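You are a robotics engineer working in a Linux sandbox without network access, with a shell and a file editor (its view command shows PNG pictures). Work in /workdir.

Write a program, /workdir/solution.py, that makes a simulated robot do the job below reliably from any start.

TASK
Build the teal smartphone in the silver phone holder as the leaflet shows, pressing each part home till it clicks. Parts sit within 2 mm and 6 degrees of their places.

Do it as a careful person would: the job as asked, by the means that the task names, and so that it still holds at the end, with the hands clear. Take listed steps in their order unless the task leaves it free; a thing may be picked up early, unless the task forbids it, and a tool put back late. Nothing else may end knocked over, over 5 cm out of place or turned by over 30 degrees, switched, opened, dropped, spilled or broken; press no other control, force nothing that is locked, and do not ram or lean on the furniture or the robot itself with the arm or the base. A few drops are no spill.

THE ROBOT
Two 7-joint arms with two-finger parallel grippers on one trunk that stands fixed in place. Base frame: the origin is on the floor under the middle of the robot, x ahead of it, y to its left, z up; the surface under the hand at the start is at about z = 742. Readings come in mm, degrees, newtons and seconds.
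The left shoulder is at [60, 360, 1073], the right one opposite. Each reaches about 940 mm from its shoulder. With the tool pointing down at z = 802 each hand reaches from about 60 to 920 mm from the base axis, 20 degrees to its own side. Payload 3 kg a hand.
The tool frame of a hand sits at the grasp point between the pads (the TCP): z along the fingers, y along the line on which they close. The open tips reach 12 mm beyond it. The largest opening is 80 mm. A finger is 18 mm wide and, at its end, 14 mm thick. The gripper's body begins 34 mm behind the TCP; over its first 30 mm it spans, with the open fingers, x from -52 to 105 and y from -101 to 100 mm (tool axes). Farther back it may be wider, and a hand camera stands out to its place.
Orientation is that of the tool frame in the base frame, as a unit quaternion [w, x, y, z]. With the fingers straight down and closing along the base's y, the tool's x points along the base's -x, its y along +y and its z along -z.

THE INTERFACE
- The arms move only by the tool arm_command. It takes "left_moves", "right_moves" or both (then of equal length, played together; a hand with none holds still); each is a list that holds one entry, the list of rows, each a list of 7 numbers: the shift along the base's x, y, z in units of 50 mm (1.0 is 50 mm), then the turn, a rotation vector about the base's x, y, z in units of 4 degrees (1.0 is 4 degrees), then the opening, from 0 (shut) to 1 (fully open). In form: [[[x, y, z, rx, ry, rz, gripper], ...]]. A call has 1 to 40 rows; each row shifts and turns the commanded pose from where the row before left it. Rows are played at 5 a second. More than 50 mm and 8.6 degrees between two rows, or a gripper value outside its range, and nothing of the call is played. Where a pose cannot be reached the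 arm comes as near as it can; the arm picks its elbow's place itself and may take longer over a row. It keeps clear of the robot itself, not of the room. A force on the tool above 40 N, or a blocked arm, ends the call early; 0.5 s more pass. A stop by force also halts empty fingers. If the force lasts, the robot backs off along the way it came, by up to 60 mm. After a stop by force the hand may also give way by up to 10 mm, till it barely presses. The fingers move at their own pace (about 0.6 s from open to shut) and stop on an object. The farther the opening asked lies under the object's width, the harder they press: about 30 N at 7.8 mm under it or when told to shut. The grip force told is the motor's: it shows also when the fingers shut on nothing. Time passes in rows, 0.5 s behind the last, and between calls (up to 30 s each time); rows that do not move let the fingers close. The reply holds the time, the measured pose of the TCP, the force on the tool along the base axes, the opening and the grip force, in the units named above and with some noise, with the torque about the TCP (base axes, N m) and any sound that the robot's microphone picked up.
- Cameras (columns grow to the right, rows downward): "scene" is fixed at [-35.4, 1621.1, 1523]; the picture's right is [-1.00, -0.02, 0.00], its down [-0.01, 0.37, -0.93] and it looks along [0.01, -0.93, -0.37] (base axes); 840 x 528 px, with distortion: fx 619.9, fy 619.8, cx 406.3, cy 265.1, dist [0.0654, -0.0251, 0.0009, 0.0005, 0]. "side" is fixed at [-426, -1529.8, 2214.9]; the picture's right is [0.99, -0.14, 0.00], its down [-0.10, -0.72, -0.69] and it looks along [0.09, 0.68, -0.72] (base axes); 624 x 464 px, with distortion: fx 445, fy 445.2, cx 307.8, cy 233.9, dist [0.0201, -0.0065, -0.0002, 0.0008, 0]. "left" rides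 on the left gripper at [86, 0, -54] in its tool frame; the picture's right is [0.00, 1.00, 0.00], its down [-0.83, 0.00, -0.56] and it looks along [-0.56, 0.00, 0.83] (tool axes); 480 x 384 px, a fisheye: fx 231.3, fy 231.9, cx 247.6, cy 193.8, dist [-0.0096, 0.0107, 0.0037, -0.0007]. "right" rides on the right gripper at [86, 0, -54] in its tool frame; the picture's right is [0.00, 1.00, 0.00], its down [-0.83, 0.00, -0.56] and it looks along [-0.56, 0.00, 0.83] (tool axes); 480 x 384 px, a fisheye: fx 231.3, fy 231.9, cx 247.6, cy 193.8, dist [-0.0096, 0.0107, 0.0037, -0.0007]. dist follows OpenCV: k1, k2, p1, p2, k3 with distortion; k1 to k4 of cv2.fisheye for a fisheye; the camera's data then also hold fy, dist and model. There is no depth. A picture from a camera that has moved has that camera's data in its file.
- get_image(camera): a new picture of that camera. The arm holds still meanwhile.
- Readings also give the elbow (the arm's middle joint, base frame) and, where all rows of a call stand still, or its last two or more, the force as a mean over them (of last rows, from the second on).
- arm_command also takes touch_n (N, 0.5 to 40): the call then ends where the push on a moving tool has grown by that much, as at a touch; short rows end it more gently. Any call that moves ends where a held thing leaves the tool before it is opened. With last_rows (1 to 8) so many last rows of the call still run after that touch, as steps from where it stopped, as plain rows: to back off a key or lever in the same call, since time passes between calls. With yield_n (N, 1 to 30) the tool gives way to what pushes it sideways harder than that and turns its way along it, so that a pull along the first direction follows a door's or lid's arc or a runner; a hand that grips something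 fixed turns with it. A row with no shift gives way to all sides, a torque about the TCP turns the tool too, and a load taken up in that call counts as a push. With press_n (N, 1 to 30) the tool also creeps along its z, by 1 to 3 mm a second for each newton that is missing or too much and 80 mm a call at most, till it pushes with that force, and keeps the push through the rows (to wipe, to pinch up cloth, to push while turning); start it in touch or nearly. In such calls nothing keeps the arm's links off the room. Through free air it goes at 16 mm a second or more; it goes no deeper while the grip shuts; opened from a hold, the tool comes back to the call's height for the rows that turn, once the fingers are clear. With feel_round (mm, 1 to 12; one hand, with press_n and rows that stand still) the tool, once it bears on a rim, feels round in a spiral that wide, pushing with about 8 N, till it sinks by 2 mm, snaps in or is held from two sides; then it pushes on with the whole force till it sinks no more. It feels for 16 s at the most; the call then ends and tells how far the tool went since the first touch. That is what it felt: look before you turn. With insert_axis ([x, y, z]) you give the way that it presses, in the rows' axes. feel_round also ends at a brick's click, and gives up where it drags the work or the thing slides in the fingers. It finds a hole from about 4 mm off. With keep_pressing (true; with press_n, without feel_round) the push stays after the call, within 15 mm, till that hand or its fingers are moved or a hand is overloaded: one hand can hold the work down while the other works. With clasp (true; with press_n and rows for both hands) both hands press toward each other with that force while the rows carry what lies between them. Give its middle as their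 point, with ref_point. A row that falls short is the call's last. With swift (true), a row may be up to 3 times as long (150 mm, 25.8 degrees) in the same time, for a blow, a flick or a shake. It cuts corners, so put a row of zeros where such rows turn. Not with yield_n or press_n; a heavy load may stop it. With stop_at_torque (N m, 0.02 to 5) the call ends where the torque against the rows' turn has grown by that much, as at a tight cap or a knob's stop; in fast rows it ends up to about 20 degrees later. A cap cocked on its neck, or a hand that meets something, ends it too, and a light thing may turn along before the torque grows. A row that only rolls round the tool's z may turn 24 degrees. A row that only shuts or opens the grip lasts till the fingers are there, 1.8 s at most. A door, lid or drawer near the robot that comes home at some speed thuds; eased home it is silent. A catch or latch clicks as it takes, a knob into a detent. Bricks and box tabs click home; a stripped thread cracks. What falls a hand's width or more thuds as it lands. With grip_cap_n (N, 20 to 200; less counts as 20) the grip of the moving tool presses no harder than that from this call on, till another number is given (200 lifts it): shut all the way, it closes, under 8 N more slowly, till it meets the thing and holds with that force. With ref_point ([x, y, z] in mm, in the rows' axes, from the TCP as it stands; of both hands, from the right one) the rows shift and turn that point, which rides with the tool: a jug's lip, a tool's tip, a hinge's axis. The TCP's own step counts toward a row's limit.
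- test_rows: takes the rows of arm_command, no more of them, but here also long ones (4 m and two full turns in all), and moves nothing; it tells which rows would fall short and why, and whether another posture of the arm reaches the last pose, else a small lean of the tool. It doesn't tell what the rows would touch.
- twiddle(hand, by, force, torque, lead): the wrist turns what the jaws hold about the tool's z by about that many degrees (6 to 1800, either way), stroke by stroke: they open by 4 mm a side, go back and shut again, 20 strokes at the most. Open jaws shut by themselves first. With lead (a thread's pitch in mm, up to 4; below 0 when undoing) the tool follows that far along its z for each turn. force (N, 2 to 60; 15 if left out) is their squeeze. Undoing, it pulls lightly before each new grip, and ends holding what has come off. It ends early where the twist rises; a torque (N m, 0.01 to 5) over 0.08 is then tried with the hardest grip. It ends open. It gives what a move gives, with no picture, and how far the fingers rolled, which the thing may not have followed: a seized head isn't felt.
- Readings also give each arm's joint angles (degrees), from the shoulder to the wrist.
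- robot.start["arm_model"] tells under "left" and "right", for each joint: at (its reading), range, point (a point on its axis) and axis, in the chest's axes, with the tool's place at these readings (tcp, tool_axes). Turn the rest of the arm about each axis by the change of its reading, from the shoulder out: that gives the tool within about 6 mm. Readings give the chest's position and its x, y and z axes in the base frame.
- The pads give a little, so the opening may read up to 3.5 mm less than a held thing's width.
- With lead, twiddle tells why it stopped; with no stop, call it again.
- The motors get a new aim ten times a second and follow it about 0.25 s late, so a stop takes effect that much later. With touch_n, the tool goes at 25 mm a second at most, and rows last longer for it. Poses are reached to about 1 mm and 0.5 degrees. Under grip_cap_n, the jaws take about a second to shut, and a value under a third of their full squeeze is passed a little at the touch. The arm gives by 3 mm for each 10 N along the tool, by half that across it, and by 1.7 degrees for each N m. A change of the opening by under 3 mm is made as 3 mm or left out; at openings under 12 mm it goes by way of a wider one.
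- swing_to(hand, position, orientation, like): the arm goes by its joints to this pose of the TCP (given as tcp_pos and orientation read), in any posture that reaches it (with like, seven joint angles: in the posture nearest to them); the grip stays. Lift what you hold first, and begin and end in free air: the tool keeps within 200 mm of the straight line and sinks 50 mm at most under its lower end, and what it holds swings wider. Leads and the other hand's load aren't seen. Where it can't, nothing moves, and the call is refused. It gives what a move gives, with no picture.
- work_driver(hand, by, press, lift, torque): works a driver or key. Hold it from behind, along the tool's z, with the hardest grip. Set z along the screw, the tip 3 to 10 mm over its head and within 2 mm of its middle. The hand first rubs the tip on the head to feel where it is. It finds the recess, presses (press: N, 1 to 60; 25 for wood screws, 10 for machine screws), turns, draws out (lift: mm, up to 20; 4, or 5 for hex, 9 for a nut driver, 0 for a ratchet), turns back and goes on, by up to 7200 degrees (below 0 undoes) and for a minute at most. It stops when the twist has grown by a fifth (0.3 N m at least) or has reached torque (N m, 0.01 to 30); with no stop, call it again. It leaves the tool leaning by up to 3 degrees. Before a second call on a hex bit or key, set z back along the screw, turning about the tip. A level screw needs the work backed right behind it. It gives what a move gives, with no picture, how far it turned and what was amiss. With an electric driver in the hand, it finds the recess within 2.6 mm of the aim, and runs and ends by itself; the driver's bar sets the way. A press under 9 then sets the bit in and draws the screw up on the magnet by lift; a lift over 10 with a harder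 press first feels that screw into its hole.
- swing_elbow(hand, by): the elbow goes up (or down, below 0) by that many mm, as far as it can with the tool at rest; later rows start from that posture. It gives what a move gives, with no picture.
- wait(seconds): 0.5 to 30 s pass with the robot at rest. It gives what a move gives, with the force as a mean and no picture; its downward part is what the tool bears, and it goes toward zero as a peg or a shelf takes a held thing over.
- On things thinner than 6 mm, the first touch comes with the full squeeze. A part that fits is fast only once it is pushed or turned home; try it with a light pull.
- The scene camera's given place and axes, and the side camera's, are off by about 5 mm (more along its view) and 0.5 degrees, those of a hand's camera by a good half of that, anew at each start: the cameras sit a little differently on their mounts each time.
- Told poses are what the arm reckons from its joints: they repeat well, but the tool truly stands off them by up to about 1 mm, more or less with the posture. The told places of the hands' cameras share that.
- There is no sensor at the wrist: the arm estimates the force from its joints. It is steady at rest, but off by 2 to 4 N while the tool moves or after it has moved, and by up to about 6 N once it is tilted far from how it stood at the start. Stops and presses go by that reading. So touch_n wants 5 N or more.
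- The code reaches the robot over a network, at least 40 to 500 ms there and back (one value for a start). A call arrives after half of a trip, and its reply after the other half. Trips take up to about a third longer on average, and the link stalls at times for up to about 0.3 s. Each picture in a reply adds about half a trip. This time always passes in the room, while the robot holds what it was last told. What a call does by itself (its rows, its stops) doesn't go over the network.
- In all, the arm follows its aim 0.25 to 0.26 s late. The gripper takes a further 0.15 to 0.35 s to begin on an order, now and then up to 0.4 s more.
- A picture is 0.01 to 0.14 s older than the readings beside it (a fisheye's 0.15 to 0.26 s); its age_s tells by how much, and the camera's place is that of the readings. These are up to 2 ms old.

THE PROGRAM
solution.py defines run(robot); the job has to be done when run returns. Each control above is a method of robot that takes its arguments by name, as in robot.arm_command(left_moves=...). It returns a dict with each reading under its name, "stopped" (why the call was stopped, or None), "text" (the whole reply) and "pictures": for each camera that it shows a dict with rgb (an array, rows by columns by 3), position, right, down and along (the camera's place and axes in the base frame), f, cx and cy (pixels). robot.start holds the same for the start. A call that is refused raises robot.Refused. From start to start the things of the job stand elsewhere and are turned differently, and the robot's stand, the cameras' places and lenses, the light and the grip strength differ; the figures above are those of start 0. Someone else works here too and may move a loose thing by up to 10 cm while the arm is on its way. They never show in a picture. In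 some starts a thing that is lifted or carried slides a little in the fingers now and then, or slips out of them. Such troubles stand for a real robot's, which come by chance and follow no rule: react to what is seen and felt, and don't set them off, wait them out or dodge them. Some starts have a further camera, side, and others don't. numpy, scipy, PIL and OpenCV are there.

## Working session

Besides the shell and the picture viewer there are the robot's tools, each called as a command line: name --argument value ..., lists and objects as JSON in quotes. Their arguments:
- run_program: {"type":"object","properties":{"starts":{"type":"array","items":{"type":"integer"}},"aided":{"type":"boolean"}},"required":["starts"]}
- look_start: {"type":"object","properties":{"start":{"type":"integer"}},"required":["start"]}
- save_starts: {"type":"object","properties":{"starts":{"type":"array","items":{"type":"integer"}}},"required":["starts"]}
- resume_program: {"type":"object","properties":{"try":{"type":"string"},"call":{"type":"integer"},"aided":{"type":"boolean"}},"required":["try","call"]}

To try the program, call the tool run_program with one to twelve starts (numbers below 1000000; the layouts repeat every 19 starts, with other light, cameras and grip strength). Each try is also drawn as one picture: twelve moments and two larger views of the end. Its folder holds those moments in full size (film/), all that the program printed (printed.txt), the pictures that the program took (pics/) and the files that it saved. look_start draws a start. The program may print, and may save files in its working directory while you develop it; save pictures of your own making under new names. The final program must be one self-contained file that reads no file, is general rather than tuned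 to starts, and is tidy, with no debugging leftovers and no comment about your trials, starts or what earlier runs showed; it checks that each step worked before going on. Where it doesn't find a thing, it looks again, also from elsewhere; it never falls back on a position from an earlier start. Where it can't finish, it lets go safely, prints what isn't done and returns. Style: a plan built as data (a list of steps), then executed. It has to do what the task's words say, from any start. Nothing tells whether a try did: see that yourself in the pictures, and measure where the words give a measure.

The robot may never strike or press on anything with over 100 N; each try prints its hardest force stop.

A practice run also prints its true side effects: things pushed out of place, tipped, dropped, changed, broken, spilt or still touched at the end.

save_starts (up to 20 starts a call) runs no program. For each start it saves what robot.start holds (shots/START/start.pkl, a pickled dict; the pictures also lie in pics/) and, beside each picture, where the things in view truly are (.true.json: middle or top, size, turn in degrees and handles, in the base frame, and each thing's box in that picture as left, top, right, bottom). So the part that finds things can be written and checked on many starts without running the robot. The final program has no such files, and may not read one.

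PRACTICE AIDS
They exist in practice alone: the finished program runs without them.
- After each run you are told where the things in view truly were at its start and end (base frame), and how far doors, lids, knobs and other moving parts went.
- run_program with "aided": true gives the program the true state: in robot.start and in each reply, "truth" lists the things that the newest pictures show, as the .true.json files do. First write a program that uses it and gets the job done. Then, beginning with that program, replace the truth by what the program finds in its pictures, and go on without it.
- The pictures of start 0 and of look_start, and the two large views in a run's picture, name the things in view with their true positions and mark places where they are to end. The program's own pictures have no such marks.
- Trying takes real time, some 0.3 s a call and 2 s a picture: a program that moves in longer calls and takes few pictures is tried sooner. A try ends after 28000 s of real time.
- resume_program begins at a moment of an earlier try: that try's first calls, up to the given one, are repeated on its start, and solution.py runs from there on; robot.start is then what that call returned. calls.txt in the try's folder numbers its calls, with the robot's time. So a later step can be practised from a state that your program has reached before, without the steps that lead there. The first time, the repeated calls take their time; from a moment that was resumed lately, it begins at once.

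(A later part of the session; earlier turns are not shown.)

run_program --starts '[350,351,352,353,354,355,356,357,358,377,396,366]' --aided true

```text
start 350: the program ran to its end; ended at 1785 s after 1109 calls; force stops 0; side effects: none; picture: runs/054_start350/film.png
truly, at the start (base frame, mm): phone frame middle [443.0, 70.0, 745.0], turned 151.0 degrees; main board middle [622.0, 194.0, 756.0], turned -96.0 degrees; charging board middle [510.0, -169.0, 745.0], turned -101.0 degrees; processor shield middle [421.0, -130.0, 744.0], turned -32.0 degrees; radio shield middle [529.0, -86.0, 744.0], turned 32.0 degrees; earpiece middle [450.0, -335.0, 745.0], turned 102.0 degrees; main camera middle [651.0, -297.0, 745.0], turned 81.0 degrees; wide camera middle [656.0, -369.0, 745.0], turned 18.0 degrees; zoom camera middle [714.0, -173.0, 745.0], turned 42.0 degrees; loudspeaker middle [590.0, -182.0, 745.0], turned 159.0 degrees; vibration unit middle [587.0, 31.0, 744.0], turned 59.0 degrees; slim battery middle [632.0, 284.0, 756.0], turned -96.0 degrees; back cover middle [474.0, 282.0, 748.0], turned 47.0 degrees; lens cap middle [594.0, -348.0, 744.0], turned -127.0 degrees; lens cap middle [542.0, 50.0, 744.0], turned 28.0 degrees; fingerprint reader middle [539.0, 90.0, 744.0], turned 22.0 degrees
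truly, at the end (base frame, mm): phone frame middle [580.0, -30.0, 759.0], turned -90.0 degrees; charging board middle [525.0, -30.0, 762.0], turned -90.0 degrees; main camera middle [626.0, -14.0, 764.0], turned 91.0 degrees; wide camera middle [626.0, -30.0, 764.0], turned 0.0 degrees; zoom camera middle [626.0, -46.0, 764.0], turned 91.0 degrees; slim battery middle [566.0, -30.0, 762.0], turned -90.0 degrees; back cover middle [580.0, -30.0, 765.0], turned -90.0 degrees; lens cap middle [626.0, -30.0, 772.0], turned -92.0 degrees; lens cap middle [626.0, -14.0, 772.0], turned 39.0 degrees; lens cap middle [626.0, -46.0, 772.0], turned 47.0 degrees; fingerprint reader middle [596.0, -30.0, 772.0], turned -15.0 degrees; cleaning caddy middle [435.0, 615.0, 757.0], turned -90.0 degrees; dust brush middle [615.0, 525.0, 793.0], turned -90.0 degrees; swab tube middle [617.0, 585.0, 784.0], turned -90.0 degrees; spray cap middle [620.0, 650.0, 756.0], turned -90.0 degrees; screen cleaner bottle middle [620.0, 715.0, 791.0], turned -90.0 degrees
The phone is built.
phon:6 char:6 main:6 earp:6 radi:8 proc:6 wide:6 main:6 zoom:8 loud:6 vibr:8 head:6 batt:6 back:6 lens:6 lens:6 lens:8 fing:6 {'snap': 17} t 1785.2 real 1818 cpu 204

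start 351: the program ran to its end; ended at 2105 s after 1118 calls; force stops 0; side effects: none; picture: runs/054_start351/film.png
truly, at the start (base frame, mm): phone frame middle [617.0, 386.0, 745.0], turned -81.0 degrees; main board middle [763.0, 223.0, 756.0], turned -104.0 degrees; charging board middle [576.0, 298.0, 755.0], turned -63.0 degrees; processor shield middle [787.0, -386.0, 744.0], turned -72.0 degrees; radio shield middle [656.0, -110.0, 744.0], turned 144.0 degrees; earpiece middle [552.0, -77.0, 745.0], turned -44.0 degrees; main camera middle [561.0, -17.0, 745.0], turned 14.0 degrees; wide camera middle [735.0, -212.0, 745.0], turned -93.0 degrees; zoom camera middle [509.0, -290.0, 745.0], turned 164.0 degrees; loudspeaker middle [541.0, -213.0, 745.0], turned 163.0 degrees; vibration unit middle [649.0, 120.0, 744.0], turned -151.0 degrees; slim battery middle [784.0, 310.0, 756.0], turned -104.0 degrees; back cover middle [585.0, 268.0, 748.0], turned -115.0 degrees; lens cap middle [606.0, -261.0, 744.0], turned 99.0 degrees; lens cap middle [575.0, 186.0, 744.0], turned -172.0 degrees; lens cap middle [536.0, 28.0, 744.0], turned -7.0 degrees
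truly, at the end (base frame, mm): phone frame middle [680.0, 20.0, 759.0], turned -90.0 degrees; main board middle [716.0, 20.0, 762.0], turned -90.0 degrees; charging board middle [625.0, 20.0, 762.0], turned -90.0 degrees; zoom camera middle [726.0, 4.0, 764.0], turned -90.0 degrees; slim battery middle [666.0, 20.0, 762.0], turned -90.0 degrees; back cover middle [680.0, 20.0, 765.0], turned -90.0 degrees; lens cap middle [726.0, 20.0, 772.0], turned 168.0 degrees; lens cap middle [726.0, 36.0, 772.0], turned -26.0 degrees; fingerprint reader middle [696.0, 20.0, 772.0], turned -19.0 degrees; cleaning caddy middle [535.0, 665.0, 757.0], turned -90.0 degrees; dust brush middle [715.0, 575.0, 793.0], turned -90.0 degrees; swab tube middle [717.0, 635.0, 784.0], turned -90.0 degrees; spray cap middle [720.0, 700.0, 756.0], turned -90.0 degrees; screen cleaner bottle middle [720.0, 765.0, 791.0], turned -90.0 degrees
lens cap: the left hand was stopped: stopped in row 4 (left hand): the held thing left the tool; the commanded pose is now the measured one; trying again
The phone is built.
phon:6 char:6 main:6 earp:6 radi:6 proc:6 wide:6 main:6 zoom:6 loud:6 vibr:6 head:8 batt:6 back:6 lens:13 lens:6 lens:6 fing:6 {'snap': 17, 'thud': 1} t 2104.8 real 2044 cpu 211

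start 352: the program ran to its end; ended at 2016 s after 1067 calls; force stops 0; side effects: none; picture: runs/054_start352/film.png
truly, at the start (base frame, mm): phone frame middle [450.0, 143.0, 745.0], turned -95.0 degrees; main board middle [592.0, 194.0, 756.0], turned -87.0 degrees; charging board middle [413.0, -118.0, 745.0], turned -63.0 degrees; processor shield middle [376.0, -267.0, 744.0], turned -3.0 degrees; radio shield middle [437.0, -243.0, 744.0], turned 42.0 degrees; earpiece middle [518.0, 51.0, 745.0], turned 30.0 degrees; main camera middle [566.0, -181.0, 745.0], turned -102.0 degrees; wide camera middle [514.0, -120.0, 745.0], turned 69.0 degrees; zoom camera middle [558.0, -149.0, 745.0], turned -79.0 degrees; loudspeaker middle [531.0, -316.0, 745.0], turned -60.0 degrees; headphone port middle [330.0, -300.0, 744.0], turned 115.0 degrees; slim battery middle [587.0, 284.0, 756.0], turned -87.0 degrees; back cover middle [493.0, 302.0, 748.0], turned -3.0 degrees; lens cap middle [357.0, -126.0, 744.0], turned -171.0 degrees; lens cap middle [370.0, -35.0, 744.0], turned 160.0 degrees; lens cap middle [487.0, -309.0, 744.0], turned 32.0 degrees
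truly, at the end (base frame, mm): phone frame middle [530.0, -30.0, 759.0], turned -90.0 degrees; main board middle [566.0, -30.0, 762.0], turned -90.0 degrees; charging board middle [475.0, -30.0, 762.0], turned -90.0 degrees; main camera middle [576.0, -14.0, 764.0], turned -90.0 degrees; zoom camera middle [576.0, -46.0, 764.0], turned -90.0 degrees; slim battery middle [516.0, -30.0, 762.0], turned -90.0 degrees; back cover middle [530.0, -30.0, 765.0], turned -90.0 degrees; lens cap middle [576.0, -30.0, 772.0], turned -151.0 degrees; lens cap middle [576.0, -46.0, 772.0], turned 157.0 degrees; lens cap middle [576.0, -14.0, 772.0], turned 73.0 degrees; fingerprint reader middle [546.0, -30.0, 772.0], turned -98.0 degrees; cleaning caddy middle [385.0, 615.0, 757.0], turned -90.0 degrees; dust brush middle [565.0, 525.0, 793.0], turned -90.0 degrees; swab tube middle [567.0, 585.0, 784.0], turned -90.0 degrees; spray cap middle [570.0, 650.0, 756.0], turned -90.0 degrees; screen cleaner bottle middle [570.0, 715.0, 791.0], turned -90.0 degrees
The phone is built.
phon:6 char:6 main:6 earp:6 radi:6 proc:6 wide:6 main:6 zoom:6 loud:6 vibr:6 head:8 batt:6 back:6 lens:8 lens:6 lens:6 fing:6 {'snap': 17} t 2015.7 real 1892 cpu 188

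start 353: the program ran to its end; ended at 1884 s after 1029 calls; force stops 0; side effects: none; picture: runs/054_start353/film.png
truly, at the start (base frame, mm): phone frame middle [611.0, 132.0, 745.0], turned -12.0 degrees; main board middle [756.0, 209.0, 756.0], turned -100.0 degrees; charging board middle [666.0, 58.0, 745.0], turned 143.0 degrees; processor shield middle [591.0, -179.0, 744.0], turned -45.0 degrees; radio shield middle [754.0, -107.0, 744.0], turned 158.0 degrees; earpiece middle [572.0, 34.0, 745.0], turned -74.0 degrees; main camera middle [788.0, -277.0, 745.0], turned 157.0 degrees; wide camera middle [788.0, -183.0, 745.0], turned 38.0 degrees; zoom camera middle [531.0, 16.0, 745.0], turned 163.0 degrees; loudspeaker middle [554.0, -240.0, 745.0], turned 160.0 degrees; vibration unit middle [623.0, -277.0, 744.0], turned 102.0 degrees; headphone port middle [676.0, -148.0, 745.0], turned -19.0 degrees; slim battery middle [772.0, 297.0, 756.0], turned -100.0 degrees; back cover middle [579.0, 303.0, 748.0], turned -135.0 degrees; lens cap middle [709.0, -202.0, 744.0], turned 8.0 degrees; lens cap middle [516.0, -210.0, 744.0], turned 143.0 degrees
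truly, at the end (base frame, mm): phone frame middle [680.0, -29.0, 759.0], turned -90.0 degrees; main board middle [716.0, -29.0, 762.0], turned -90.0 degrees; charging board middle [625.0, -29.0, 762.0], turned -90.0 degrees; main camera middle [726.0, -13.0, 764.0], turned 180.0 degrees; wide camera middle [726.0, -29.0, 764.0], turned 0.0 degrees; zoom camera middle [726.0, -45.0, 764.0], turned 90.0 degrees; slim battery middle [666.0, -29.0, 762.0], turned -90.0 degrees; back cover middle [680.0, -29.0, 765.0], turned -90.0 degrees; lens cap middle [726.0, -29.0, 772.0], turned 153.0 degrees; lens cap middle [726.0, -13.0, 772.0], turned 30.0 degrees; lens cap middle [726.0, -45.0, 772.0], turned 168.0 degrees; cleaning caddy middle [535.0, 615.0, 757.0], turned -90.0 degrees; dust brush middle [715.0, 525.0, 793.0], turned -90.0 degrees; swab tube middle [717.0, 585.0, 784.0], turned -90.0 degrees; spray cap middle [720.0, 650.0, 756.0], turned -90.0 degrees; screen cleaner bottle middle [720.0, 715.0, 791.0], turned -90.0 degrees
The phone is built.
phon:6 char:6 main:6 earp:6 radi:6 proc:6 wide:6 main:6 zoom:6 loud:6 vibr:6 head:6 batt:6 back:6 lens:6 lens:6 lens:6 fing:6 {'snap': 17} t 1883.6 real 1887 cpu 174

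start 354: the program ran to its end; ended at 1901 s after 1113 calls; force stops 0; side effects: none; picture: runs/054_start354/film.png
truly, at the start (base frame, mm): phone frame middle [508.0, 35.0, 745.0], turned -94.0 degrees; main board middle [643.0, 171.0, 756.0], turned -95.0 degrees; charging board middle [428.0, 39.0, 748.0], turned -112.0 degrees; processor shield middle [640.0, -20.0, 744.0], turned 34.0 degrees; radio shield middle [630.0, -310.0, 744.0], turned -12.0 degrees; earpiece middle [715.0, -212.0, 745.0], turned 80.0 degrees; main camera middle [640.0, -223.0, 745.0], turned 79.0 degrees; wide camera middle [596.0, -154.0, 745.0], turned -128.0 degrees; zoom camera middle [404.0, -423.0, 745.0], turned -36.0 degrees; loudspeaker middle [591.0, -222.0, 745.0], turned -164.0 degrees; vibration unit middle [398.0, -148.0, 744.0], turned -84.0 degrees; headphone port middle [569.0, -166.0, 745.0], turned 3.0 degrees; slim battery middle [651.0, 261.0, 756.0], turned -95.0 degrees; back cover middle [491.0, 175.0, 748.0], turned 125.0 degrees; lens cap middle [571.0, -276.0, 744.0], turned 50.0 degrees; lens cap middle [632.0, -165.0, 744.0], turned 22.0 degrees
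truly, at the end (base frame, mm): phone frame middle [580.0, -79.0, 759.0], turned -90.0 degrees; main board middle [616.0, -79.0, 762.0], turned -90.0 degrees; charging board middle [525.0, -79.0, 762.0], turned -90.0 degrees; main camera middle [626.0, -63.0, 764.0], turned 89.0 degrees; wide camera middle [626.0, -79.0, 764.0], turned 180.0 degrees; zoom camera middle [626.0, -95.0, 764.0], turned 90.0 degrees; slim battery middle [566.0, -79.0, 762.0], turned -90.0 degrees; back cover middle [580.0, -79.0, 765.0], turned -90.0 degrees; lens cap middle [626.0, -79.0, 772.0], turned 67.0 degrees; lens cap middle [626.0, -63.0, 772.0], turned 38.0 degrees; lens cap middle [626.0, -95.0, 772.0], turned 179.0 degrees; fingerprint reader middle [596.0, -79.0, 772.0], turned -17.0 degrees; cleaning caddy middle [435.0, 565.0, 757.0], turned -90.0 degrees; swab tube middle [617.0, 535.0, 784.0], turned -90.0 degrees; dust brush middle [615.0, 475.0, 793.0], turned -90.0 degrees; screen cleaner bottle middle [620.0, 665.0, 791.0], turned -90.0 degrees
The phone is built.
phon:10 char:6 main:6 earp:6 radi:6 proc:8 wide:6 main:6 zoom:6 loud:6 vibr:6 head:6 batt:6 back:6 lens:6 lens:6 lens:6 fing:6 {'snap': 17} t 1900.8 real 1873 cpu 215

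start 355: the program ran to its end; ended at 1919 s after 1011 calls; force stops 0; side effects: none; picture: runs/054_start355/film.png
truly, at the start (base frame, mm): phone frame middle [399.0, 156.0, 745.0], turned -159.0 degrees; main board middle [627.0, 279.0, 756.0], turned -95.0 degrees; charging board middle [606.0, 98.0, 745.0], turned -152.0 degrees; processor shield middle [565.0, -62.0, 744.0], turned 165.0 degrees; radio shield middle [365.0, -31.0, 744.0], turned 109.0 degrees; earpiece middle [492.0, -241.0, 745.0], turned 50.0 degrees; main camera middle [538.0, -143.0, 745.0], turned 129.0 degrees; wide camera middle [381.0, -337.0, 745.0], turned -176.0 degrees; zoom camera middle [486.0, 108.0, 745.0], turned -96.0 degrees; loudspeaker middle [379.0, 6.0, 745.0], turned 133.0 degrees; vibration unit middle [579.0, -235.0, 744.0], turned 127.0 degrees; headphone port middle [515.0, 145.0, 745.0], turned -169.0 degrees; slim battery middle [634.0, 368.0, 756.0], turned -95.0 degrees; back cover middle [404.0, 326.0, 748.0], turned 154.0 degrees; lens cap middle [625.0, -202.0, 744.0], turned -158.0 degrees; lens cap middle [548.0, -319.0, 744.0], turned -49.0 degrees
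truly, at the end (base frame, mm): phone frame middle [530.0, 20.0, 759.0], turned -90.0 degrees; main board middle [566.0, 20.0, 762.0], turned -90.0 degrees; charging board middle [475.0, 20.0, 762.0], turned -90.0 degrees; main camera middle [577.0, 36.0, 764.0], turned 178.0 degrees; zoom camera middle [577.0, 4.0, 764.0], turned -90.0 degrees; slim battery middle [516.0, 20.0, 762.0], turned -91.0 degrees; back cover middle [530.0, 20.0, 765.0], turned -90.0 degrees; lens cap middle [577.0, 4.0, 772.0], turned -103.0 degrees; lens cap middle [577.0, 36.0, 772.0], turned 2.0 degrees; lens cap middle [577.0, 20.0, 772.0], turned -176.0 degrees; fingerprint reader middle [546.0, 20.0, 772.0], turned -102.0 degrees; cleaning caddy middle [385.0, 665.0, 757.0], turned -90.0 degrees; dust brush middle [565.0, 575.0, 793.0], turned -90.0 degrees; swab tube middle [567.0, 635.0, 784.0], turned -90.0 degrees; spray cap middle [570.0, 700.0, 756.0], turned -90.0 degrees; screen cleaner bottle middle [570.0, 765.0, 791.0], turned -90.0 degrees
The phone is built.
phon:6 char:6 main:6 earp:6 radi:6 proc:6 wide:6 main:6 zoom:6 loud:6 vibr:6 head:6 batt:6 back:6 lens:6 lens:6 lens:6 fing:6 {'snap': 17} t 1918.2 real 1926 cpu 191

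start 356: the program ran to its end; ended at 1856 s after 1053 calls; force stops 0; side effects: none; picture: runs/054_start356/film.png
truly, at the start (base frame, mm): phone frame middle [443.0, 339.0, 745.0], turned -92.0 degrees; main board middle [604.0, 230.0, 756.0], turned -105.0 degrees; charging board middle [431.0, -76.0, 750.0], turned -29.0 degrees; processor shield middle [581.0, -301.0, 744.0], turned 39.0 degrees; radio shield middle [381.0, -121.0, 744.0], turned 69.0 degrees; earpiece middle [546.0, -159.0, 745.0], turned -157.0 degrees; main camera middle [571.0, -121.0, 745.0], turned -31.0 degrees; wide camera middle [482.0, -274.0, 745.0], turned -49.0 degrees; zoom camera middle [649.0, 53.0, 745.0], turned -22.0 degrees; loudspeaker middle [613.0, -133.0, 745.0], turned 47.0 degrees; vibration unit middle [347.0, -363.0, 744.0], turned 63.0 degrees; headphone port middle [606.0, -247.0, 745.0], turned -55.0 degrees; slim battery middle [627.0, 317.0, 756.0], turned -105.0 degrees; back cover middle [423.0, 70.0, 748.0], turned 119.0 degrees; lens cap middle [504.0, -143.0, 744.0], turned 34.0 degrees; lens cap middle [413.0, -169.0, 744.0], turned 106.0 degrees
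truly, at the end (base frame, mm): phone frame middle [530.0, -29.0, 759.0], turned -90.0 degrees; main board middle [566.0, -29.0, 762.0], turned -90.0 degrees; charging board middle [475.0, -29.0, 762.0], turned -90.0 degrees; slim battery middle [516.0, -29.0, 762.0], turned -90.0 degrees; back cover middle [530.0, -29.0, 765.0], turned -90.0 degrees; lens cap middle [576.0, -45.0, 772.0], turned 56.0 degrees; lens cap middle [576.0, -29.0, 772.0], turned -113.0 degrees; lens cap middle [576.0, -13.0, 772.0], turned 90.0 degrees; fingerprint reader middle [546.0, -29.0, 772.0], turned -82.0 degrees; cleaning caddy middle [385.0, 615.0, 757.0], turned -90.0 degrees; dust brush middle [565.0, 525.0, 793.0], turned -90.0 degrees; swab tube middle [567.0, 585.0, 784.0], turned -90.0 degrees; spray cap middle [570.0, 650.0, 756.0], turned -90.0 degrees; screen cleaner bottle middle [570.0, 715.0, 791.0], turned -90.0 degrees
The phone is built.
phon:10 char:6 main:6 earp:6 radi:6 proc:6 wide:6 main:6 zoom:6 loud:6 vibr:6 head:6 batt:6 back:6 lens:6 lens:6 lens:6 fing:6 {'snap': 17} t 1855.6 real 1855 cpu 200

start 357: the program ran to its end; ended at 1690 s after 1087 calls; force stops 0; side effects: none; picture: runs/054_start357/film.png
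truly, at the start (base frame, mm): phone frame middle [602.0, 28.0, 745.0], turned 121.0 degrees; main board middle [749.0, 181.0, 756.0], turned -84.0 degrees; charging board middle [608.0, -147.0, 745.0], turned 156.0 degrees; processor shield middle [621.0, -269.0, 744.0], turned 18.0 degrees; earpiece middle [510.0, -338.0, 745.0], turned 157.0 degrees; main camera middle [635.0, -306.0, 745.0], turned 166.0 degrees; wide camera middle [595.0, -329.0, 745.0], turned -66.0 degrees; zoom camera middle [502.0, -96.0, 745.0], turned 102.0 degrees; loudspeaker middle [740.0, -194.0, 745.0], turned -171.0 degrees; headphone port middle [497.0, -261.0, 745.0], turned 24.0 degrees; slim battery middle [740.0, 271.0, 756.0], turned -84.0 degrees; back cover middle [617.0, 234.0, 748.0], turned -1.0 degrees; lens cap middle [546.0, -246.0, 744.0], turned 163.0 degrees; fingerprint reader middle [514.0, -158.0, 744.0], turned -126.0 degrees; board rest middle [749.0, 181.0, 747.0], turned -84.0 degrees
truly, at the end (base frame, mm): phone frame middle [680.0, -80.0, 759.0], turned -90.0 degrees; main board middle [716.0, -80.0, 762.0], turned -90.0 degrees; charging board middle [625.0, -80.0, 762.0], turned -90.0 degrees; main camera middle [726.0, -64.0, 764.0], turned 179.0 degrees; wide camera middle [726.0, -80.0, 764.0], turned -90.0 degrees; zoom camera middle [726.0, -96.0, 764.0], turned 90.0 degrees; slim battery middle [666.0, -80.0, 762.0], turned -90.0 degrees; back cover middle [680.0, -80.0, 765.0], turned -90.0 degrees; lens cap middle [726.0, -64.0, 772.0], turned 29.0 degrees; lens cap middle [726.0, -80.0, 772.0], turned -106.0 degrees; fingerprint reader middle [696.0, -80.0, 772.0], turned -150.0 degrees; cleaning caddy middle [535.0, 565.0, 757.0],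 turned -90.0 degrees; swab tube middle [717.0, 535.0, 784.0], turned -90.0 degrees; dust brush middle [715.0, 475.0, 793.0], turned -90.0 degrees; screen cleaner bottle middle [720.0, 665.0, 791.0], turned -90.0 degrees; spray cap middle [720.0, 600.0, 756.0], turned -90.0 degrees
The phone is built.
phon:6 char:6 main:8 earp:6 radi:6 proc:6 wide:6 main:6 zoom:6 loud:6 vibr:6 head:6 batt:6 back:6 lens:8 lens:6 lens:6 fing:6 {'snap': 17} t 1689.9 real 1784 cpu 194

start 358: the program ran to its end; ended at 2106 s after 1164 calls; force stops 0; side effects: none; picture: runs/054_start358/film.png
truly, at the start (base frame, mm): phone frame middle [487.0, -38.0, 745.0], turned 72.0 degrees; main board middle [638.0, -32.0, 756.0], turned -80.0 degrees; charging board middle [654.0, -252.0, 745.0], turned -169.0 degrees; processor shield middle [411.0, -208.0, 744.0], turned -140.0 degrees; radio shield middle [441.0, -497.0, 744.0], turned -1.0 degrees; main camera middle [669.0, -505.0, 745.0], turned 7.0 degrees; wide camera middle [532.0, -483.0, 745.0], turned -75.0 degrees; loudspeaker middle [489.0, -349.0, 745.0], turned 110.0 degrees; slim battery middle [623.0, 57.0, 756.0], turned -80.0 degrees; back cover middle [472.0, 159.0, 748.0], turned 18.0 degrees; lens cap middle [360.0, -208.0, 744.0], turned 22.0 degrees; board rest middle [638.0, -32.0, 747.0], turned -80.0 degrees
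truly, at the end (base frame, mm): phone frame middle [530.0, -180.0, 759.0], turned -90.0 degrees; main board middle [566.0, -180.0, 762.0], turned -90.0 degrees; charging board middle [475.0, -180.0, 762.0], turned -90.0 degrees; processor shield middle [556.0, -165.0, 763.0], turned -90.0 degrees; radio shield middle [556.0, -196.0, 763.0], turned 90.0 degrees; earpiece middle [593.0, -180.0, 762.0], turned -90.0 degrees; main camera middle [577.0, -164.0, 764.0], turned 90.0 degrees; wide camera middle [577.0, -180.0, 764.0], turned -90.0 degrees; zoom camera middle [577.0, -196.0, 764.0], turned -91.0 degrees; loudspeaker middle [475.0, -166.0, 764.0], turned 90.0 degrees; vibration unit middle [475.0, -190.0, 763.0], turned 90.0 degrees; headphone port middle [475.0, -200.0, 763.0], turned -90.0 degrees; slim battery middle [516.0, -180.0, 762.0], turned -90.0 degrees; back cover middle [530.0, -180.0, 765.0], turned -90.0 degrees; lens cap middle [577.0, -180.0, 772.0], turned -138.0 degrees; lens cap middle [577.0, -196.0, 772.0], turned -39.0 degrees
lens cap: the right hand was stopped: stopped in row 8 (right hand): the held thing left the tool; the commanded pose is now the measured one; trying again
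lens cap: the fingers did not close on it squarely; trying again
The phone is built.
phon:10 char:6 main:6 earp:6 radi:6 proc:6 wide:6 main:6 zoom:6 loud:6 vibr:6 head:6 batt:6 back:6 lens:6 lens:6 lens:27 fing:6 {'snap': 17} t 2106.3 real 1952 cpu 197

start 377: the program ran to its end; ended at 1843 s after 1019 calls; force stops 0; side effects: none; picture: runs/054_start377/film.png
truly, at the start (base frame, mm): phone frame middle [487.0, -38.0, 745.0], turned 72.0 degrees; main board middle [638.0, -32.0, 756.0], turned -80.0 degrees; charging board middle [654.0, -252.0, 745.0], turned -169.0 degrees; processor shield middle [411.0, -208.0, 744.0], turned -140.0 degrees; radio shield middle [441.0, -497.0, 744.0], turned -1.0 degrees; earpiece middle [673.0, -397.0, 745.0], turned -145.0 degrees; main camera middle [669.0, -505.0, 745.0], turned 7.0 degrees; wide camera middle [532.0, -483.0, 745.0], turned -75.0 degrees; zoom camera middle [637.0, -366.0, 745.0], turned -129.0 degrees; loudspeaker middle [489.0, -349.0, 745.0], turned 110.0 degrees; vibration unit middle [569.0, -257.0, 744.0], turned 96.0 degrees; headphone port middle [563.0, -111.0, 745.0], turned 114.0 degrees; slim battery middle [623.0, 57.0, 756.0], turned -80.0 degrees; back cover middle [472.0, 159.0, 748.0], turned 18.0 degrees; lens cap middle [535.0, -390.0, 744.0], turned -149.0 degrees; lens cap middle [593.0, -298.0, 744.0], turned -138.0 degrees
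truly, at the end (base frame, mm): phone frame middle [530.0, -180.0, 759.0], turned -90.0 degrees; main board middle [566.0, -180.0, 762.0], turned -90.0 degrees; charging board middle [475.0, -180.0, 762.0], turned -90.0 degrees; processor shield middle [555.0, -165.0, 763.0], turned -90.0 degrees; earpiece middle [592.0, -180.0, 762.0], turned -90.0 degrees; main camera middle [576.0, -164.0, 764.0], turned 90.0 degrees; wide camera middle [576.0, -180.0, 764.0], turned -90.0 degrees; zoom camera middle [576.0, -196.0, 764.0], turned -90.0 degrees; loudspeaker middle [475.0, -166.0, 764.0], turned 90.0 degrees; vibration unit middle [475.0, -190.0, 763.0], turned 90.0 degrees; headphone port middle [475.0, -200.0, 763.0], turned -90.0 degrees; back cover middle [530.0, -180.0, 765.0], turned -90.0 degrees; lens cap middle [576.0, -180.0, 772.0], turned -136.0 degrees; lens cap middle [576.0, -196.0, 772.0], turned -99.0 degrees; lens cap middle [576.0, -164.0, 772.0], turned 34.0 degrees; fingerprint reader middle [546.0, -180.0, 772.0], turned 74.0 degrees
The phone is built.
phon:6 char:6 main:6 earp:6 radi:6 proc:6 wide:6 main:6 zoom:6 loud:6 vibr:6 head:6 batt:6 back:6 lens:6 lens:6 lens:6 fing:6 {'snap': 17} t 1842.6 real 1799 cpu 180

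start 396: the program ran to its end; ended at 2007 s after 1134 calls; force stops 0; side effects: none; picture: runs/054_start396/film.png
truly, at the start (base frame, mm): phone frame middle [487.0, -38.0, 745.0], turned 72.0 degrees; main board middle [638.0, -32.0, 756.0], turned -80.0 degrees; charging board middle [654.0, -252.0, 745.0], turned -169.0 degrees; processor shield middle [411.0, -208.0, 744.0], turned -140.0 degrees; radio shield middle [441.0, -497.0, 744.0], turned -1.0 degrees; earpiece middle [673.0, -397.0, 745.0], turned -145.0 degrees; main camera middle [669.0, -505.0, 745.0], turned 7.0 degrees; wide camera middle [532.0, -483.0, 745.0], turned -75.0 degrees; zoom camera middle [637.0, -366.0, 745.0], turned -129.0 degrees; loudspeaker middle [489.0, -349.0, 745.0], turned 110.0 degrees; vibration unit middle [569.0, -257.0, 744.0], turned 96.0 degrees; headphone port middle [563.0, -111.0, 745.0], turned 114.0 degrees; slim battery middle [623.0, 57.0, 756.0], turned -80.0 degrees; back cover middle [472.0, 159.0, 748.0], turned 18.0 degrees; lens cap middle [535.0, -390.0, 744.0], turned -149.0 degrees; lens cap middle [360.0, -208.0, 744.0], turned 22.0 degrees
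truly, at the end (base frame, mm): phone frame middle [530.0, -179.0, 759.0], turned -90.0 degrees; main board middle [566.0, -179.0, 762.0], turned -90.0 degrees; charging board middle [475.0, -179.0, 762.0], turned -90.0 degrees; processor shield middle [556.0, -164.0, 763.0], turned -90.0 degrees; earpiece middle [593.0, -179.0, 762.0], turned -90.0 degrees; main camera middle [577.0, -163.0, 764.0], turned 93.0 degrees; zoom camera middle [577.0, -195.0, 764.0], turned -90.0 degrees; loudspeaker middle [475.0, -165.0, 764.0], turned 90.0 degrees; vibration unit middle [475.0, -189.0, 763.0], turned 90.0 degrees; headphone port middle [475.0, -200.0, 763.0], turned -90.0 degrees; slim battery middle [516.0, -179.0, 762.0], turned -91.0 degrees; back cover middle [530.0, -179.0, 765.0], turned -90.0 degrees; lens cap middle [577.0, -179.0, 772.0], turned -133.0 degrees; lens cap middle [577.0, -163.0, 772.0], turned -110.0 degrees; lens cap middle [577.0, -195.0, 772.0], turned 43.0 degrees; fingerprint reader middle [546.0, -179.0, 772.0], turned 69.0 degrees
charging board: the right hand was stopped: stopped in row 16 (right hand): the held thing left the tool; the commanded pose is now the measured one; trying again
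main camera: the fingers did not close on it squarely; trying again
lens cap: the right hand was stopped: stopped in row 4 (right hand): the held thing left the tool; the commanded pose is now the measured one; trying again
The phone is built.
phon:6 char:15 main:6 earp:6 radi:6 proc:6 wide:6 main:10 zoom:6 loud:6 vibr:6 head:6 batt:6 back:6 lens:13 lens:6 lens:6 fing:6 {'snap': 17} t 2007.2 real 1906 cpu 201

start 366: the program ran to its end; ended at 1743 s after 1076 calls; force stops 0; side effects: none; picture: runs/054_start366/film.png
truly, at the start (base frame, mm): phone frame middle [415.0, -47.0, 745.0], turned -88.0 degrees; main board middle [571.0, 32.0, 756.0], turned -76.0 degrees; charging board middle [392.0, -51.0, 749.0], turned -32.0 degrees; processor shield middle [325.0, -223.0, 742.0], turned -98.0 degrees; radio shield middle [359.0, -305.0, 744.0], turned 86.0 degrees; earpiece middle [362.0, -449.0, 745.0], turned 33.0 degrees; main camera middle [436.0, -365.0, 745.0], turned 22.0 degrees; wide camera middle [406.0, -467.0, 745.0], turned 12.0 degrees; zoom camera middle [422.0, -304.0, 745.0], turned -50.0 degrees; loudspeaker middle [517.0, -326.0, 745.0], turned 80.0 degrees; vibration unit middle [405.0, -130.0, 744.0], turned -125.0 degrees; headphone port middle [402.0, -350.0, 745.0], turned 14.0 degrees; slim battery middle [550.0, 120.0, 756.0], turned -76.0 degrees; back cover middle [425.0, 151.0, 748.0], turned -66.0 degrees; lens cap middle [347.0, -185.0, 744.0], turned -77.0 degrees; lens cap middle [655.0, -473.0, 744.0], turned 149.0 degrees
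truly, at the end (base frame, mm): phone frame middle [530.0, -179.0, 759.0], turned -90.0 degrees; main board middle [566.0, -179.0, 762.0], turned -90.0 degrees; charging board middle [475.0, -179.0, 762.0], turned -90.0 degrees; processor shield middle [556.0, -164.0, 763.0], turned 90.0 degrees; radio shield middle [556.0, -195.0, 763.0], turned 90.0 degrees; zoom camera middle [577.0, -195.0, 764.0], turned -90.0 degrees; loudspeaker middle [475.0, -165.0, 764.0], turned 90.0 degrees; vibration unit middle [475.0, -189.0, 763.0], turned -91.0 degrees; headphone port middle [475.0, -200.0, 763.0], turned 90.0 degrees; slim battery middle [516.0, -179.0, 762.0], turned -90.0 degrees; back cover middle [530.0, -179.0, 765.0], turned -90.0 degrees; lens cap middle [577.0, -195.0, 772.0], turned -60.0 degrees; lens cap middle [577.0, -179.0, 772.0], turned 168.0 degrees; lens cap middle [577.0, -163.0, 772.0], turned 140.0 degrees; fingerprint reader middle [546.0, -179.0, 772.0], turned 163.0 degrees; cleaning caddy middle [385.0, 465.0, 757.0], turned -90.0 degrees
The phone is built.
phon:10 char:6 main:6 earp:6 radi:6 proc:8 wide:6 main:6 zoom:6 loud:6 vibr:6 head:6 batt:6 back:6 lens:6 lens:6 lens:6 fing:6 {'snap': 17} t 1742.7 real 1781 cpu 201
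```

```bash
cd /workdir/runs; for r in 052_start343 054_start351 054_start358 054_start396; do echo "# $r"; grep -B4 -A7 'held thing left' $r/events.txt | sed 's/the right hand was stopped: //; s/the left hand was stopped: //; s/the commanded pose is//' | cut -c1-200 | grep -v phone | head -24; done
```

```text
# 052_start343
123   measure right lens c > lens cap True [0.34, 1.84, 0.0] [556.3, -322.7, 742.0, 0.7, 0.0] ([556.0, -322.0], 742.0, -101.0, 0)
123   pick lens cap cost 0.0 hold [0.0, 0.0, 1.3, 45.0, 0.0] seatyaw 165 12.0 20.0
123    sink 3.2/0 1.7/0 1.0/0 -0.1/0 xy [ 0.3 -0.9] F [-0. -0.]
123   held w 10.4 20.2
124   ! move stopped in row 8 (right hand): the held thing left the tool;  ([566.6, -220.1, 786.1, 61.5, 0.3], 13.3, 59.3, 4.0) 
124   ! in lay
124   empty 7.0 0.1
128   gather [('lens c', 561.0, -253.0, 1.57)]
130   measure right lens c > lens cap True [-0.04, -0.0, 0.0] [560.7, -253.1, 742.0, -0.8, 0.0] ([560.0, -253.0], 742.0, -95.0, 0)
130   pick lens cap cost 0.0 hold [0.0, 0.0, 1.3, 60.0, 0.0] seatyaw 165 12.0 20.0
130    sink 4.3/0 3.3/0 0.8/0 0.3/0 0.2/0 0.1/0 xy [0.6 0.3] F [ 1. -0.]
130   held w 10.7 21.5
132   ! move stopped in row 2 (right hand): the held thing left the tool;  ([576.3, -129.7, 776.3, 74.6, 0.2], 5.7, 59.3, 10.9) 776.3/-0
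132   ! in lay
134   measure right lens c > lens cap True [0.4, 0.3, 0.27] ('SEAT', [0.1, 0.1, 1.8, 106.5, 0.2], 'off 0.12') ([576.0, -130.0], 771.0, -79.0, 0)
134   press [0.0, 0.0, 3.8, 180.0, 0.0] 0
134    sink 5.5/-1 4.7/1 4.3/4 4.3/5 4.1/9 3.2/13snap xy [0.4 0.4] F [-2. -0.]
134 == lens cap t 1500.5 real 1784 n 842
136   measure right lens c > lens cap True [0.39, 1.66, 0.0] [516.6, -241.1, 742.0, 7.7, 0.0] ([516.0, -241.0], 742.0, -32.0, 0)
# 054_start351
119   pick lens cap cost 0.7 hold [0.0, 0.0, 1.3, -75.0, 0.0] seatyaw 15 12.0 20.0
119    sink 4.2/-1 2.9/-0 1.9/-0 0.5/1 -0.5/1 xy [-0.5  0.4] F [-0. -0.]
119   held w 11.0 14.8
120   heard thud
120   ! move stopped in row 4 (left hand): the held thing left the tool;  n ([535.0, 27.7, 786.4, -84.6, 0.1], 6.8, 59.3, 12.4) 
120   ! in lay
120   empty 6.8 0.0
124   gather [('lens c', 534.0, 30.0, 1.22)]
126   measure right lens c > lens cap True [-0.04, 0.01, 0.0] [573.4, 186.2, 742.0, 4.4, 0.0] ([575.0, 186.0], 742.0, -172.0, 0)
126   pick lens cap cost 1.5 hold [0.0, 0.0, 1.3, 90.0, 0.0] seatyaw 165 12.0 20.0
126    sink 3.8/-1 3.0/-1 2.2/-1 1.1/0 -0.4/0 xy [0.3 0.2] F [ 0. -0.]
126   held w 10.6 16.4
# 054_start358
133   measure right lens c > lens cap True [0.35, 1.7, 0.0] [591.8, -297.1, 742.0, -13.1, 0.0] ([593.0, -298.0], 742.0, -138.0, 0)
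133   pick lens cap cost 0.1 hold [-0.5, -0.9, 1.3, 60.0, 0.0] seatyaw 180 12.0 20.0
133    sink 3.9/-0 3.0/1 2.0/0 -0.1/0 xy [0.6 0.3] F [1. 1.]
133   held w 10.5 15.1
134   ! move stopped in row 8 (right hand): the held thing left the tool;  ([578.3, -213.6, 786.8, 82.7, 0.0], 7.2, 10.8, 7.3) 
134   ! in lay
134   empty 7.2 0.1
138   gather [('lens c', 592.0, -469.0, 1.2)]
140   measure right lens c > lens cap True [0.32, 0.08, 0.0] [589.8, -461.6, 742.0, 5.2, 0.0] ([590.0, -464.0], 739.0, -169.0, 93)
140   pick lens cap cost 7.6 hold [-4.5, -4.5, 6.8, 45.0, 45.0] seatyaw False 12.0 20.0
140    sink 3.5/1 3.5/4 3.5/10 xy [-0.1 -0.2] F [-5.  0.]
140   empty 6.5 0.1
# 054_start396
39   measure right chargi > charging board True [0.33, 1.38, 0.0] [653.8, -249.7, 741.9, -168.9, 0.0] ([654.0, -252.0], 742.0, -169.0, 0)
39   pick charging board cost 0.1 hold [0.0, -4.4, 3.1, 180.0, 0.0] seatyaw 180 12.4 20.4
39    sink 3.2/-1 2.2/1 0.9/-0 -0.3/-0 xy [ 0.7 -0. ] F [ 0. -1.]
39   held w 11.9 28.9
40   ! move stopped in row 16 (right hand): the held thing left the tool; the commanded pose i ([410.5, -179.5, 787.4, 89.2, 0.5], 0.0, 59.0, 5.9) 
40   ! in lay
40   empty 0.0 10.5
44   seek charging board [429.4, -183.7, 746.2, -81.9, 22.8] [([428.0, -186.0], 742.0, -82.0, 22)]
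46   measure right chargi > charging board True [0.24, 1.13, 0.1] [429.4, -184.1, 746.8, -81.6, 21.1] ([428.0, -186.0], 742.0, -82.0, 22)
46   pick charging board cost 0.7 hold [0.0, 1.6, 3.1, 90.0, 0.0] seatyaw False 7.5 15.5
46    sink 3.6/0 2.5/-2 1.5/-1 -0.4/-1 xy [ 0.  -0.3] F [ 1. -2.]
46   held w 7.0 24.4
--
130   measure right lens c > lens cap True [0.3, 1.75, 0.0] [535.4, -387.8, 742.0, -22.3, 0.0] ([535.0, -390.0], 742.0, -149.0, 0)
130   pick lens cap cost 0.0 hold [0.0, 0.0, 1.3, 60.0, 0.0] seatyaw 150 12.0 20.0
130    sink 4.2/-1 2.8/0 1.7/-1 1.0/-1 -0.4/-2 xy [-0.1  0.1] F [-1.  0.]
130   held w 10.9 13.2
131   ! move stopped in row 4 (right hand): the held thing left the tool;  ([535.1, -387.7, 786.9, 37.6, 0.3], 6.3, 59.2, -7.6) 
131   ! in lay
131   empty 6.3 0.1
135   gather [('lens c', 536.0, -388.0, 1.37)]
137   measure right lens c > lens cap True [0.06, 0.0, 0.0] [535.8, -388.7, 742.0, -16.1, 0.0] ([535.0, -390.0], 742.0, -150.0, 0)
137   pick lens cap cost 0.0 hold [0.0, 0.0, 1.3, 60.0, 0.0] seatyaw 150 12.0 20.0
137    sink 4.1/-0 2.6/0 1.5/-2 0.2/-0 0.2/-1 0.2/-0 -0.6/-1 xy [0.3 0.4] F [-1. -0.]
```

```bash
cd /workdir/runs; python - <<'E'
import glob,re,collections
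picks=collections.Counter(); lost=collections.defaultdict(list); slid=collections.defaultdict(list); W=collections.defaultdict(list)
for f in sorted(glob.glob('0[3-5][0-9]_*/events.txt')):
    if int(f[:3])<39: continue
    cur=None
    for l in open(f):
        m=re.search(r'pick (.*?) cost \S+ hold \[(.*?)\] seatyaw (\S+) (\S+)',l)
        if m: cur=m.group(1); info=(m.group(2),m.group(3))
        m=re.search(r'held w (\S+) (\S+)',l)
        if m: picks[cur]+=1; w=(float(m.group(1)),float(m.group(2))); W[cur].append(w)
        if 'held thing left' in l: lost[cur].append((f[:3]+f[9:12],re.search(r'row \d+',l).group(0)[4:],w,'' if info[1]!='False' else 'aside'))
        if '! lay it slid' in l: slid[cur].append(f[:3]+f[9:12])
import numpy as np
for p in picks: print(p,picks[p],np.mean(W[p],0).round(1),'lost',lost[p],'slid',slid[p])
E
```

```text
phone frame 68 [58.9 34.2] lost [] slid []
charging board 87 [ 9.9 31.5] lost [('047313', '3', (12.0, 37.7), ''), ('047316', '5', (12.0, 31.0), ''), ('054396', '16', (11.9, 28.9), '')] slid []
main board 66 [12.1 31.4] lost [('040152', '9', (12.6, 41.2), '')] slid ['052340']
earpiece 61 [ 9.9 23.9] lost [] slid []
radio shield 74 [13.3 17.8] lost [('046312', '1', (6.4, 23.6), 'aside')] slid ['040153']
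processor shield 77 [13.8 18.3] lost [('040157', '3', (15.0, 24.1), 'aside'), ('052347', '9', (15.2, 11.2), 'aside')] slid ['047327']
wide camera 63 [10.1 19.3] lost [('046305', '4', (10.3, 18.9), '')] slid ['046305']
main camera 58 [12.1 18.2] lost [] slid []
zoom camera 60 [13.2 18.4] lost [] slid []
loudspeaker 62 [14.2 18.1] lost [] slid ['046302', '046307', '052313']
vibration unit 68 [13.2 18.1] lost [('052346', '4', (14.0, 13.9), 'aside'), ('052346', '1', (13.7, 11.9), 'aside')] slid ['040165']
headphone port 78 [10.7 18.2] lost [] slid []
battery 67 [51.4 34.5] lost [] slid []
back cover 70 [59.2 34.2] lost [('040169', '4', (59.4, 26.5), ''), ('046310', '8', (59.4, 37.8), '')] slid ['046310']
lens cap 200 [10.7 17.1] lost [('047315', '7', (10.8, 13.3), ''), ('052343', '8', (10.4, 20.2), ''), ('052343', '2', (10.7, 21.5), ''), ('054351', '4', (11.0, 14.8), ''), ('054358', '8', (10.5, 15.1), ''), ('054396', '4', (10.9, 13.2), '')] slid []
fingerprint reader 58 [13.6 16.2] lost [] slid []
```

```bash
cd /workdir/dev; awk 'length>120{print substr(FILENAME,5,1) FNR": "$0}' src/*.py
```

```text
c71:     on_a_side = [plain(name, colour, rect(a, height), b, 2) for a, b in [(width, length), (length, width)][:1 + (symmetry == 2)]]
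c72:     return Part(name, Shape(prisms), Handle(0, 0, width, length, 1.3, height, yaws), symmetry, (upside_down, *on_a_side))
c76:     return small_part(name, colour, rect(width, length, radius=0.8), height, marks, (0, 90), 4 if width == length else 2)
c84:     return solid(colour, rect(width + 2.5, length + 2.5, x, y), BOARD_TOP, RIM_TOP, rect(width + 0.95, length + 0.95, x, y))
c92:     prisms = [solid("silver", rect(93.7, 179.2, radius=7.2), 1.3, 8.45), solid("rubber", rect(43.6, 111.2), 8.45, PAD_TOP),
c108:             mark("foil", rect(44, 46, 0, -13.8, 2.5), FRAME_FLOOR), mark("copper", rect(30, 12, 0, 27.9, 1.5), FRAME_FLOOR)]
c129:     solid("silver", rect(7.5, 12.4, 0, -4.4), BOARD_TOP, 5.4)]), Handle(0, -4.4, 7.5, 12.4, 3.1, 5.4, (0, 90, 180, 270)))
c142: MAIN_CAMERA = module("main camera", "plastic", 13, 13, 6.8, ("steel", disc(9.6)), ("glass", disc(6.5)), ("lens", disc(3.2)))
d126:     counts = np.bincount((cells * shown.sum() + (np.cumsum(shown) - 1)[canvas]).ravel(), minlength=width * height * shown.sum())
d132:     return cv2.GaussianBlur(stack, (2 * int(2.5 * sigma + 0.5) + 1,) * 2, sigma).reshape(stack.shape) if sigma else stack
d243:             step = np.linalg.solve(normal + prior, sum(match.pull for match in matches) + prior @ twist_between(frame, expected))
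e44:                               lambda points: (points @ self.frame[:3, :2] / self.pixel + size / 2) * fine - 0.5, np.array([0, 0, 1e6]))
e72:         contrasts = [np.linalg.norm(tones - median_filter(tones, line), axis=2) for line in ((span, 1, 1), (1, span, 1))]
e100:     z, along_x, along_y = linprog([1, 0, 0], -np.c_[np.ones(len(local)), local[:, :2]], -tops, bounds=[(TABLE, None), slopes, slopes]).x
e133:         found = fit(views, [Thing(part, start)], (8, 8, z, tilt, tilt, 8), known, (1.5, 0.0) if part.small else (4.0, 2.0, 0.0))
e134:         return Sighting(-np.inf, start) if buried(part, found.pose, known) else judged(views, [Thing(part, found.pose)], known, focus)
e158:             found = fit(views, [turned(views, part, frame, (), focus)], (4, 4, FIXED, FIXED, FIXED, 20), softens=(1.5, 0.0))
e178:     fits = [fit([view], [thing], (10, 10, FIXED, FIXED, FIXED, 8)) for thing in things for view in best_views(views, thing)]
e179:     return max([Sighting(0.0, None), *(Sighting(found.score + found.likeness, found.pose) for found in fits)], key=merit_of)
e211:             return np.concatenate([*misses, twist_between(np.eye(4), correction @ nudged(np.eye(4), x[:6])) / MOUNT_PLAY])
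f48:         tool = rigid(Rotation.from_quat(np.roll(reply[f"{self.name}_orientation"], -1)).as_matrix(), reply[f"{self.name}_tcp_pos"])
f88:             frame = pose(*(frame[:2, 3] - self.shoulder) * (np.clip(stretch, ARM_EASY, ARM_REACH - 15) / stretch - 1)) @ frame
f100:         count = int(max(np.linalg.norm(rest[:3]) / stride, np.hypot(swing, np.linalg.norm(rest[3:])) / LONGEST_TURN)) + 1
f106:         aim is kept apart from the measured pose; resync is the share of their difference that the next move makes up for."""
f113:         rows = [[*map(float, twist_between(a @ TOOL, b @ TOOL) / units), float((before if row < late else self.opening) / FULL_OPENING)]
f176:         """Whether the arm has got into a posture that hinders it, with the upper arm or the forearm rolled far round."""
f184:             self.read(self.robot.swing_to(hand=self.name, position=tool[:3, 3].tolist(), orientation=orientation.tolist(),
g57:         return sum(thing.part.name == part.name for thing in (self.things() if among is None else among)) < STOCK[part.name]
g87:             found = [(lying_pose(chart.views, look, sighting.pose, known), sighting) for sighting in sightings[:4 if part.small else 2]]
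g100:         chart = self.chart(views, TABLE + 3, 1.5) if around is None else Chart(views, pose(*around[:2, 3], TABLE + 3), 150, 150, 1.5)
g111:         """Refits the holder with the phone in it, and then the phone, which has a little play there, unless it is hidden."""
g114:         self.holder, *self.built = carried(group, fit(views, group, (2, 2, FIXED, FIXED, FIXED, 1), softens=(1.5, 0.0)).pose)
g116:             found = fit(views, self.built, (0.4, 0.4, FIXED, FIXED, FIXED, 0.3), [self.holder], (0.0,), raised(self.holder.pose, PAD_TOP))
g129:         starts = [thing if look is part else turned(views, look, thing.pose, others, surroundings(part, thing.pose)) for look in looks]
g130:         starts += [Thing(start.part, start.pose @ pose(yaw=90)) for start in starts if part.small and start.part.symmetry == 2]
g136:         if merit < max(LEAST_MERIT, judged(views, others, (), focus).merit + LEAST_GAIN) or buried(part, thing.pose, others):
g140:             self.loose = [one for one in self.loose if one is thing or not one.part.small or apart(one.pose, thing.pose) > 5]
g171:         near = (np.hypot(local[:, 0], local[:, 1]) < shape.radius + BODY_ROOM) & (local[:, 2] < shape.height + BODY_ROOM)
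g211:         return clearance([at_height(frame, max(frame[2, 3], HOVER)) for frame in frames], BODY, [self.bench.leaflet]).min()
g239:                    key=lambda pair: sum(apart(one, thing.pose) for one in pair) + 0.05 * abs(hand.wrist(pair[0]) - hand.wrist(hand.aim)))
g253:             return any(abs(grip.hold[:3, 1] @ hold[:3, 1]) > 0.98 and apart(grip.hold, hold) < 2 for hold in thing.fumbles)
g260:         costs = np.array([self.hindrance(hand, frames, (widths, opening), self.bench.things(thing), PICK_ROOM, leeway) + penalty
g263:                     for grip, cost, opening in zip(grips, costs.T, openings.T) if np.isfinite(cost.min())), key=cost_of, default=None)
g273:             grips += [grip._replace(cost=grip.cost + costs.min(), hold=like @ grip.hold, landing=turns[costs.argmin()] @ inverse(like))
g292:             grips = [grip._replace(cost=grip.cost + weight * max(-5, *map(self.bench.inside_mat, finger_ends(thing, grip))))
g297:         """The best grip for a thing that lies too far out for the upright hand, or None. The hand leans far away from its shoulder."""
g306:         return self.taking(hand, thing, [grip for grip in grips if abs(hand.wrist(thing.pose @ grip.hold) + WRIST_MIDDLE) < 95])
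g312:         spots = [spot for spot in spots if hand.stretch(spot) < ARM_REACH - 20 and -hand.side * spot[1, 3] < ARM_ACROSS - 30]
g319:         lowest = apply(lean, np.r_[apply(inverse(hand.grip.hold), hand.load.part.shape.points), finger_points(0)])[:, 2].min()
g326:             if (min(map(self.bench.inside_mat, strip[::3])) > 15 and all(thing.gaps(strip).min() > 5 for thing in things)
g343:         footprint = np.r_[apply(hold, finger_points(hand.width + 20)[::3]), np.c_[disc(50), np.zeros(20)], shape.underside[::7]]
g346:                  + self.hindrance(hand, landings @ hold, (hand.width + RELEASE,), things, PICK_ROOM) + np.where(room > 4, 0, np.inf))
g360:             options, opening = [(0.1 * abs(x) + 0.07 * abs(y), *apply(pose(yaw=yaw), [x, y, 0])[:2], yaw) for x, y, yaw in shifts], 0
g363:         costs = self.hindrance(hand, [raised(frame, 0.2) for frame in frames], (opening,), things, SEAT_ROOM) + [one[0] for one in options]
h131:         return self.bench.measure([self.look_from(station) for station in self.planner.close_stations(self.hand, thing)], thing)
h139:             chart = Chart(views, pose(*frame[:2, 3], TABLE + 20), 260, 260, 1.0) if part.small else self.bench.chart(views, TABLE + 9, 2.5)
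h255:             return raised(self.bench.seat(step), PROUD * step.snaps) @ hand.grip.landing @ hand.grip.hold @ pose(y=-aside)
h259:         seen = fit([before], [taken], (1.5, 1.5, FIXED, FIXED, FIXED, FIXED), self.bench.backdrop(hand.load), (1.0, 0.0)).pose
```

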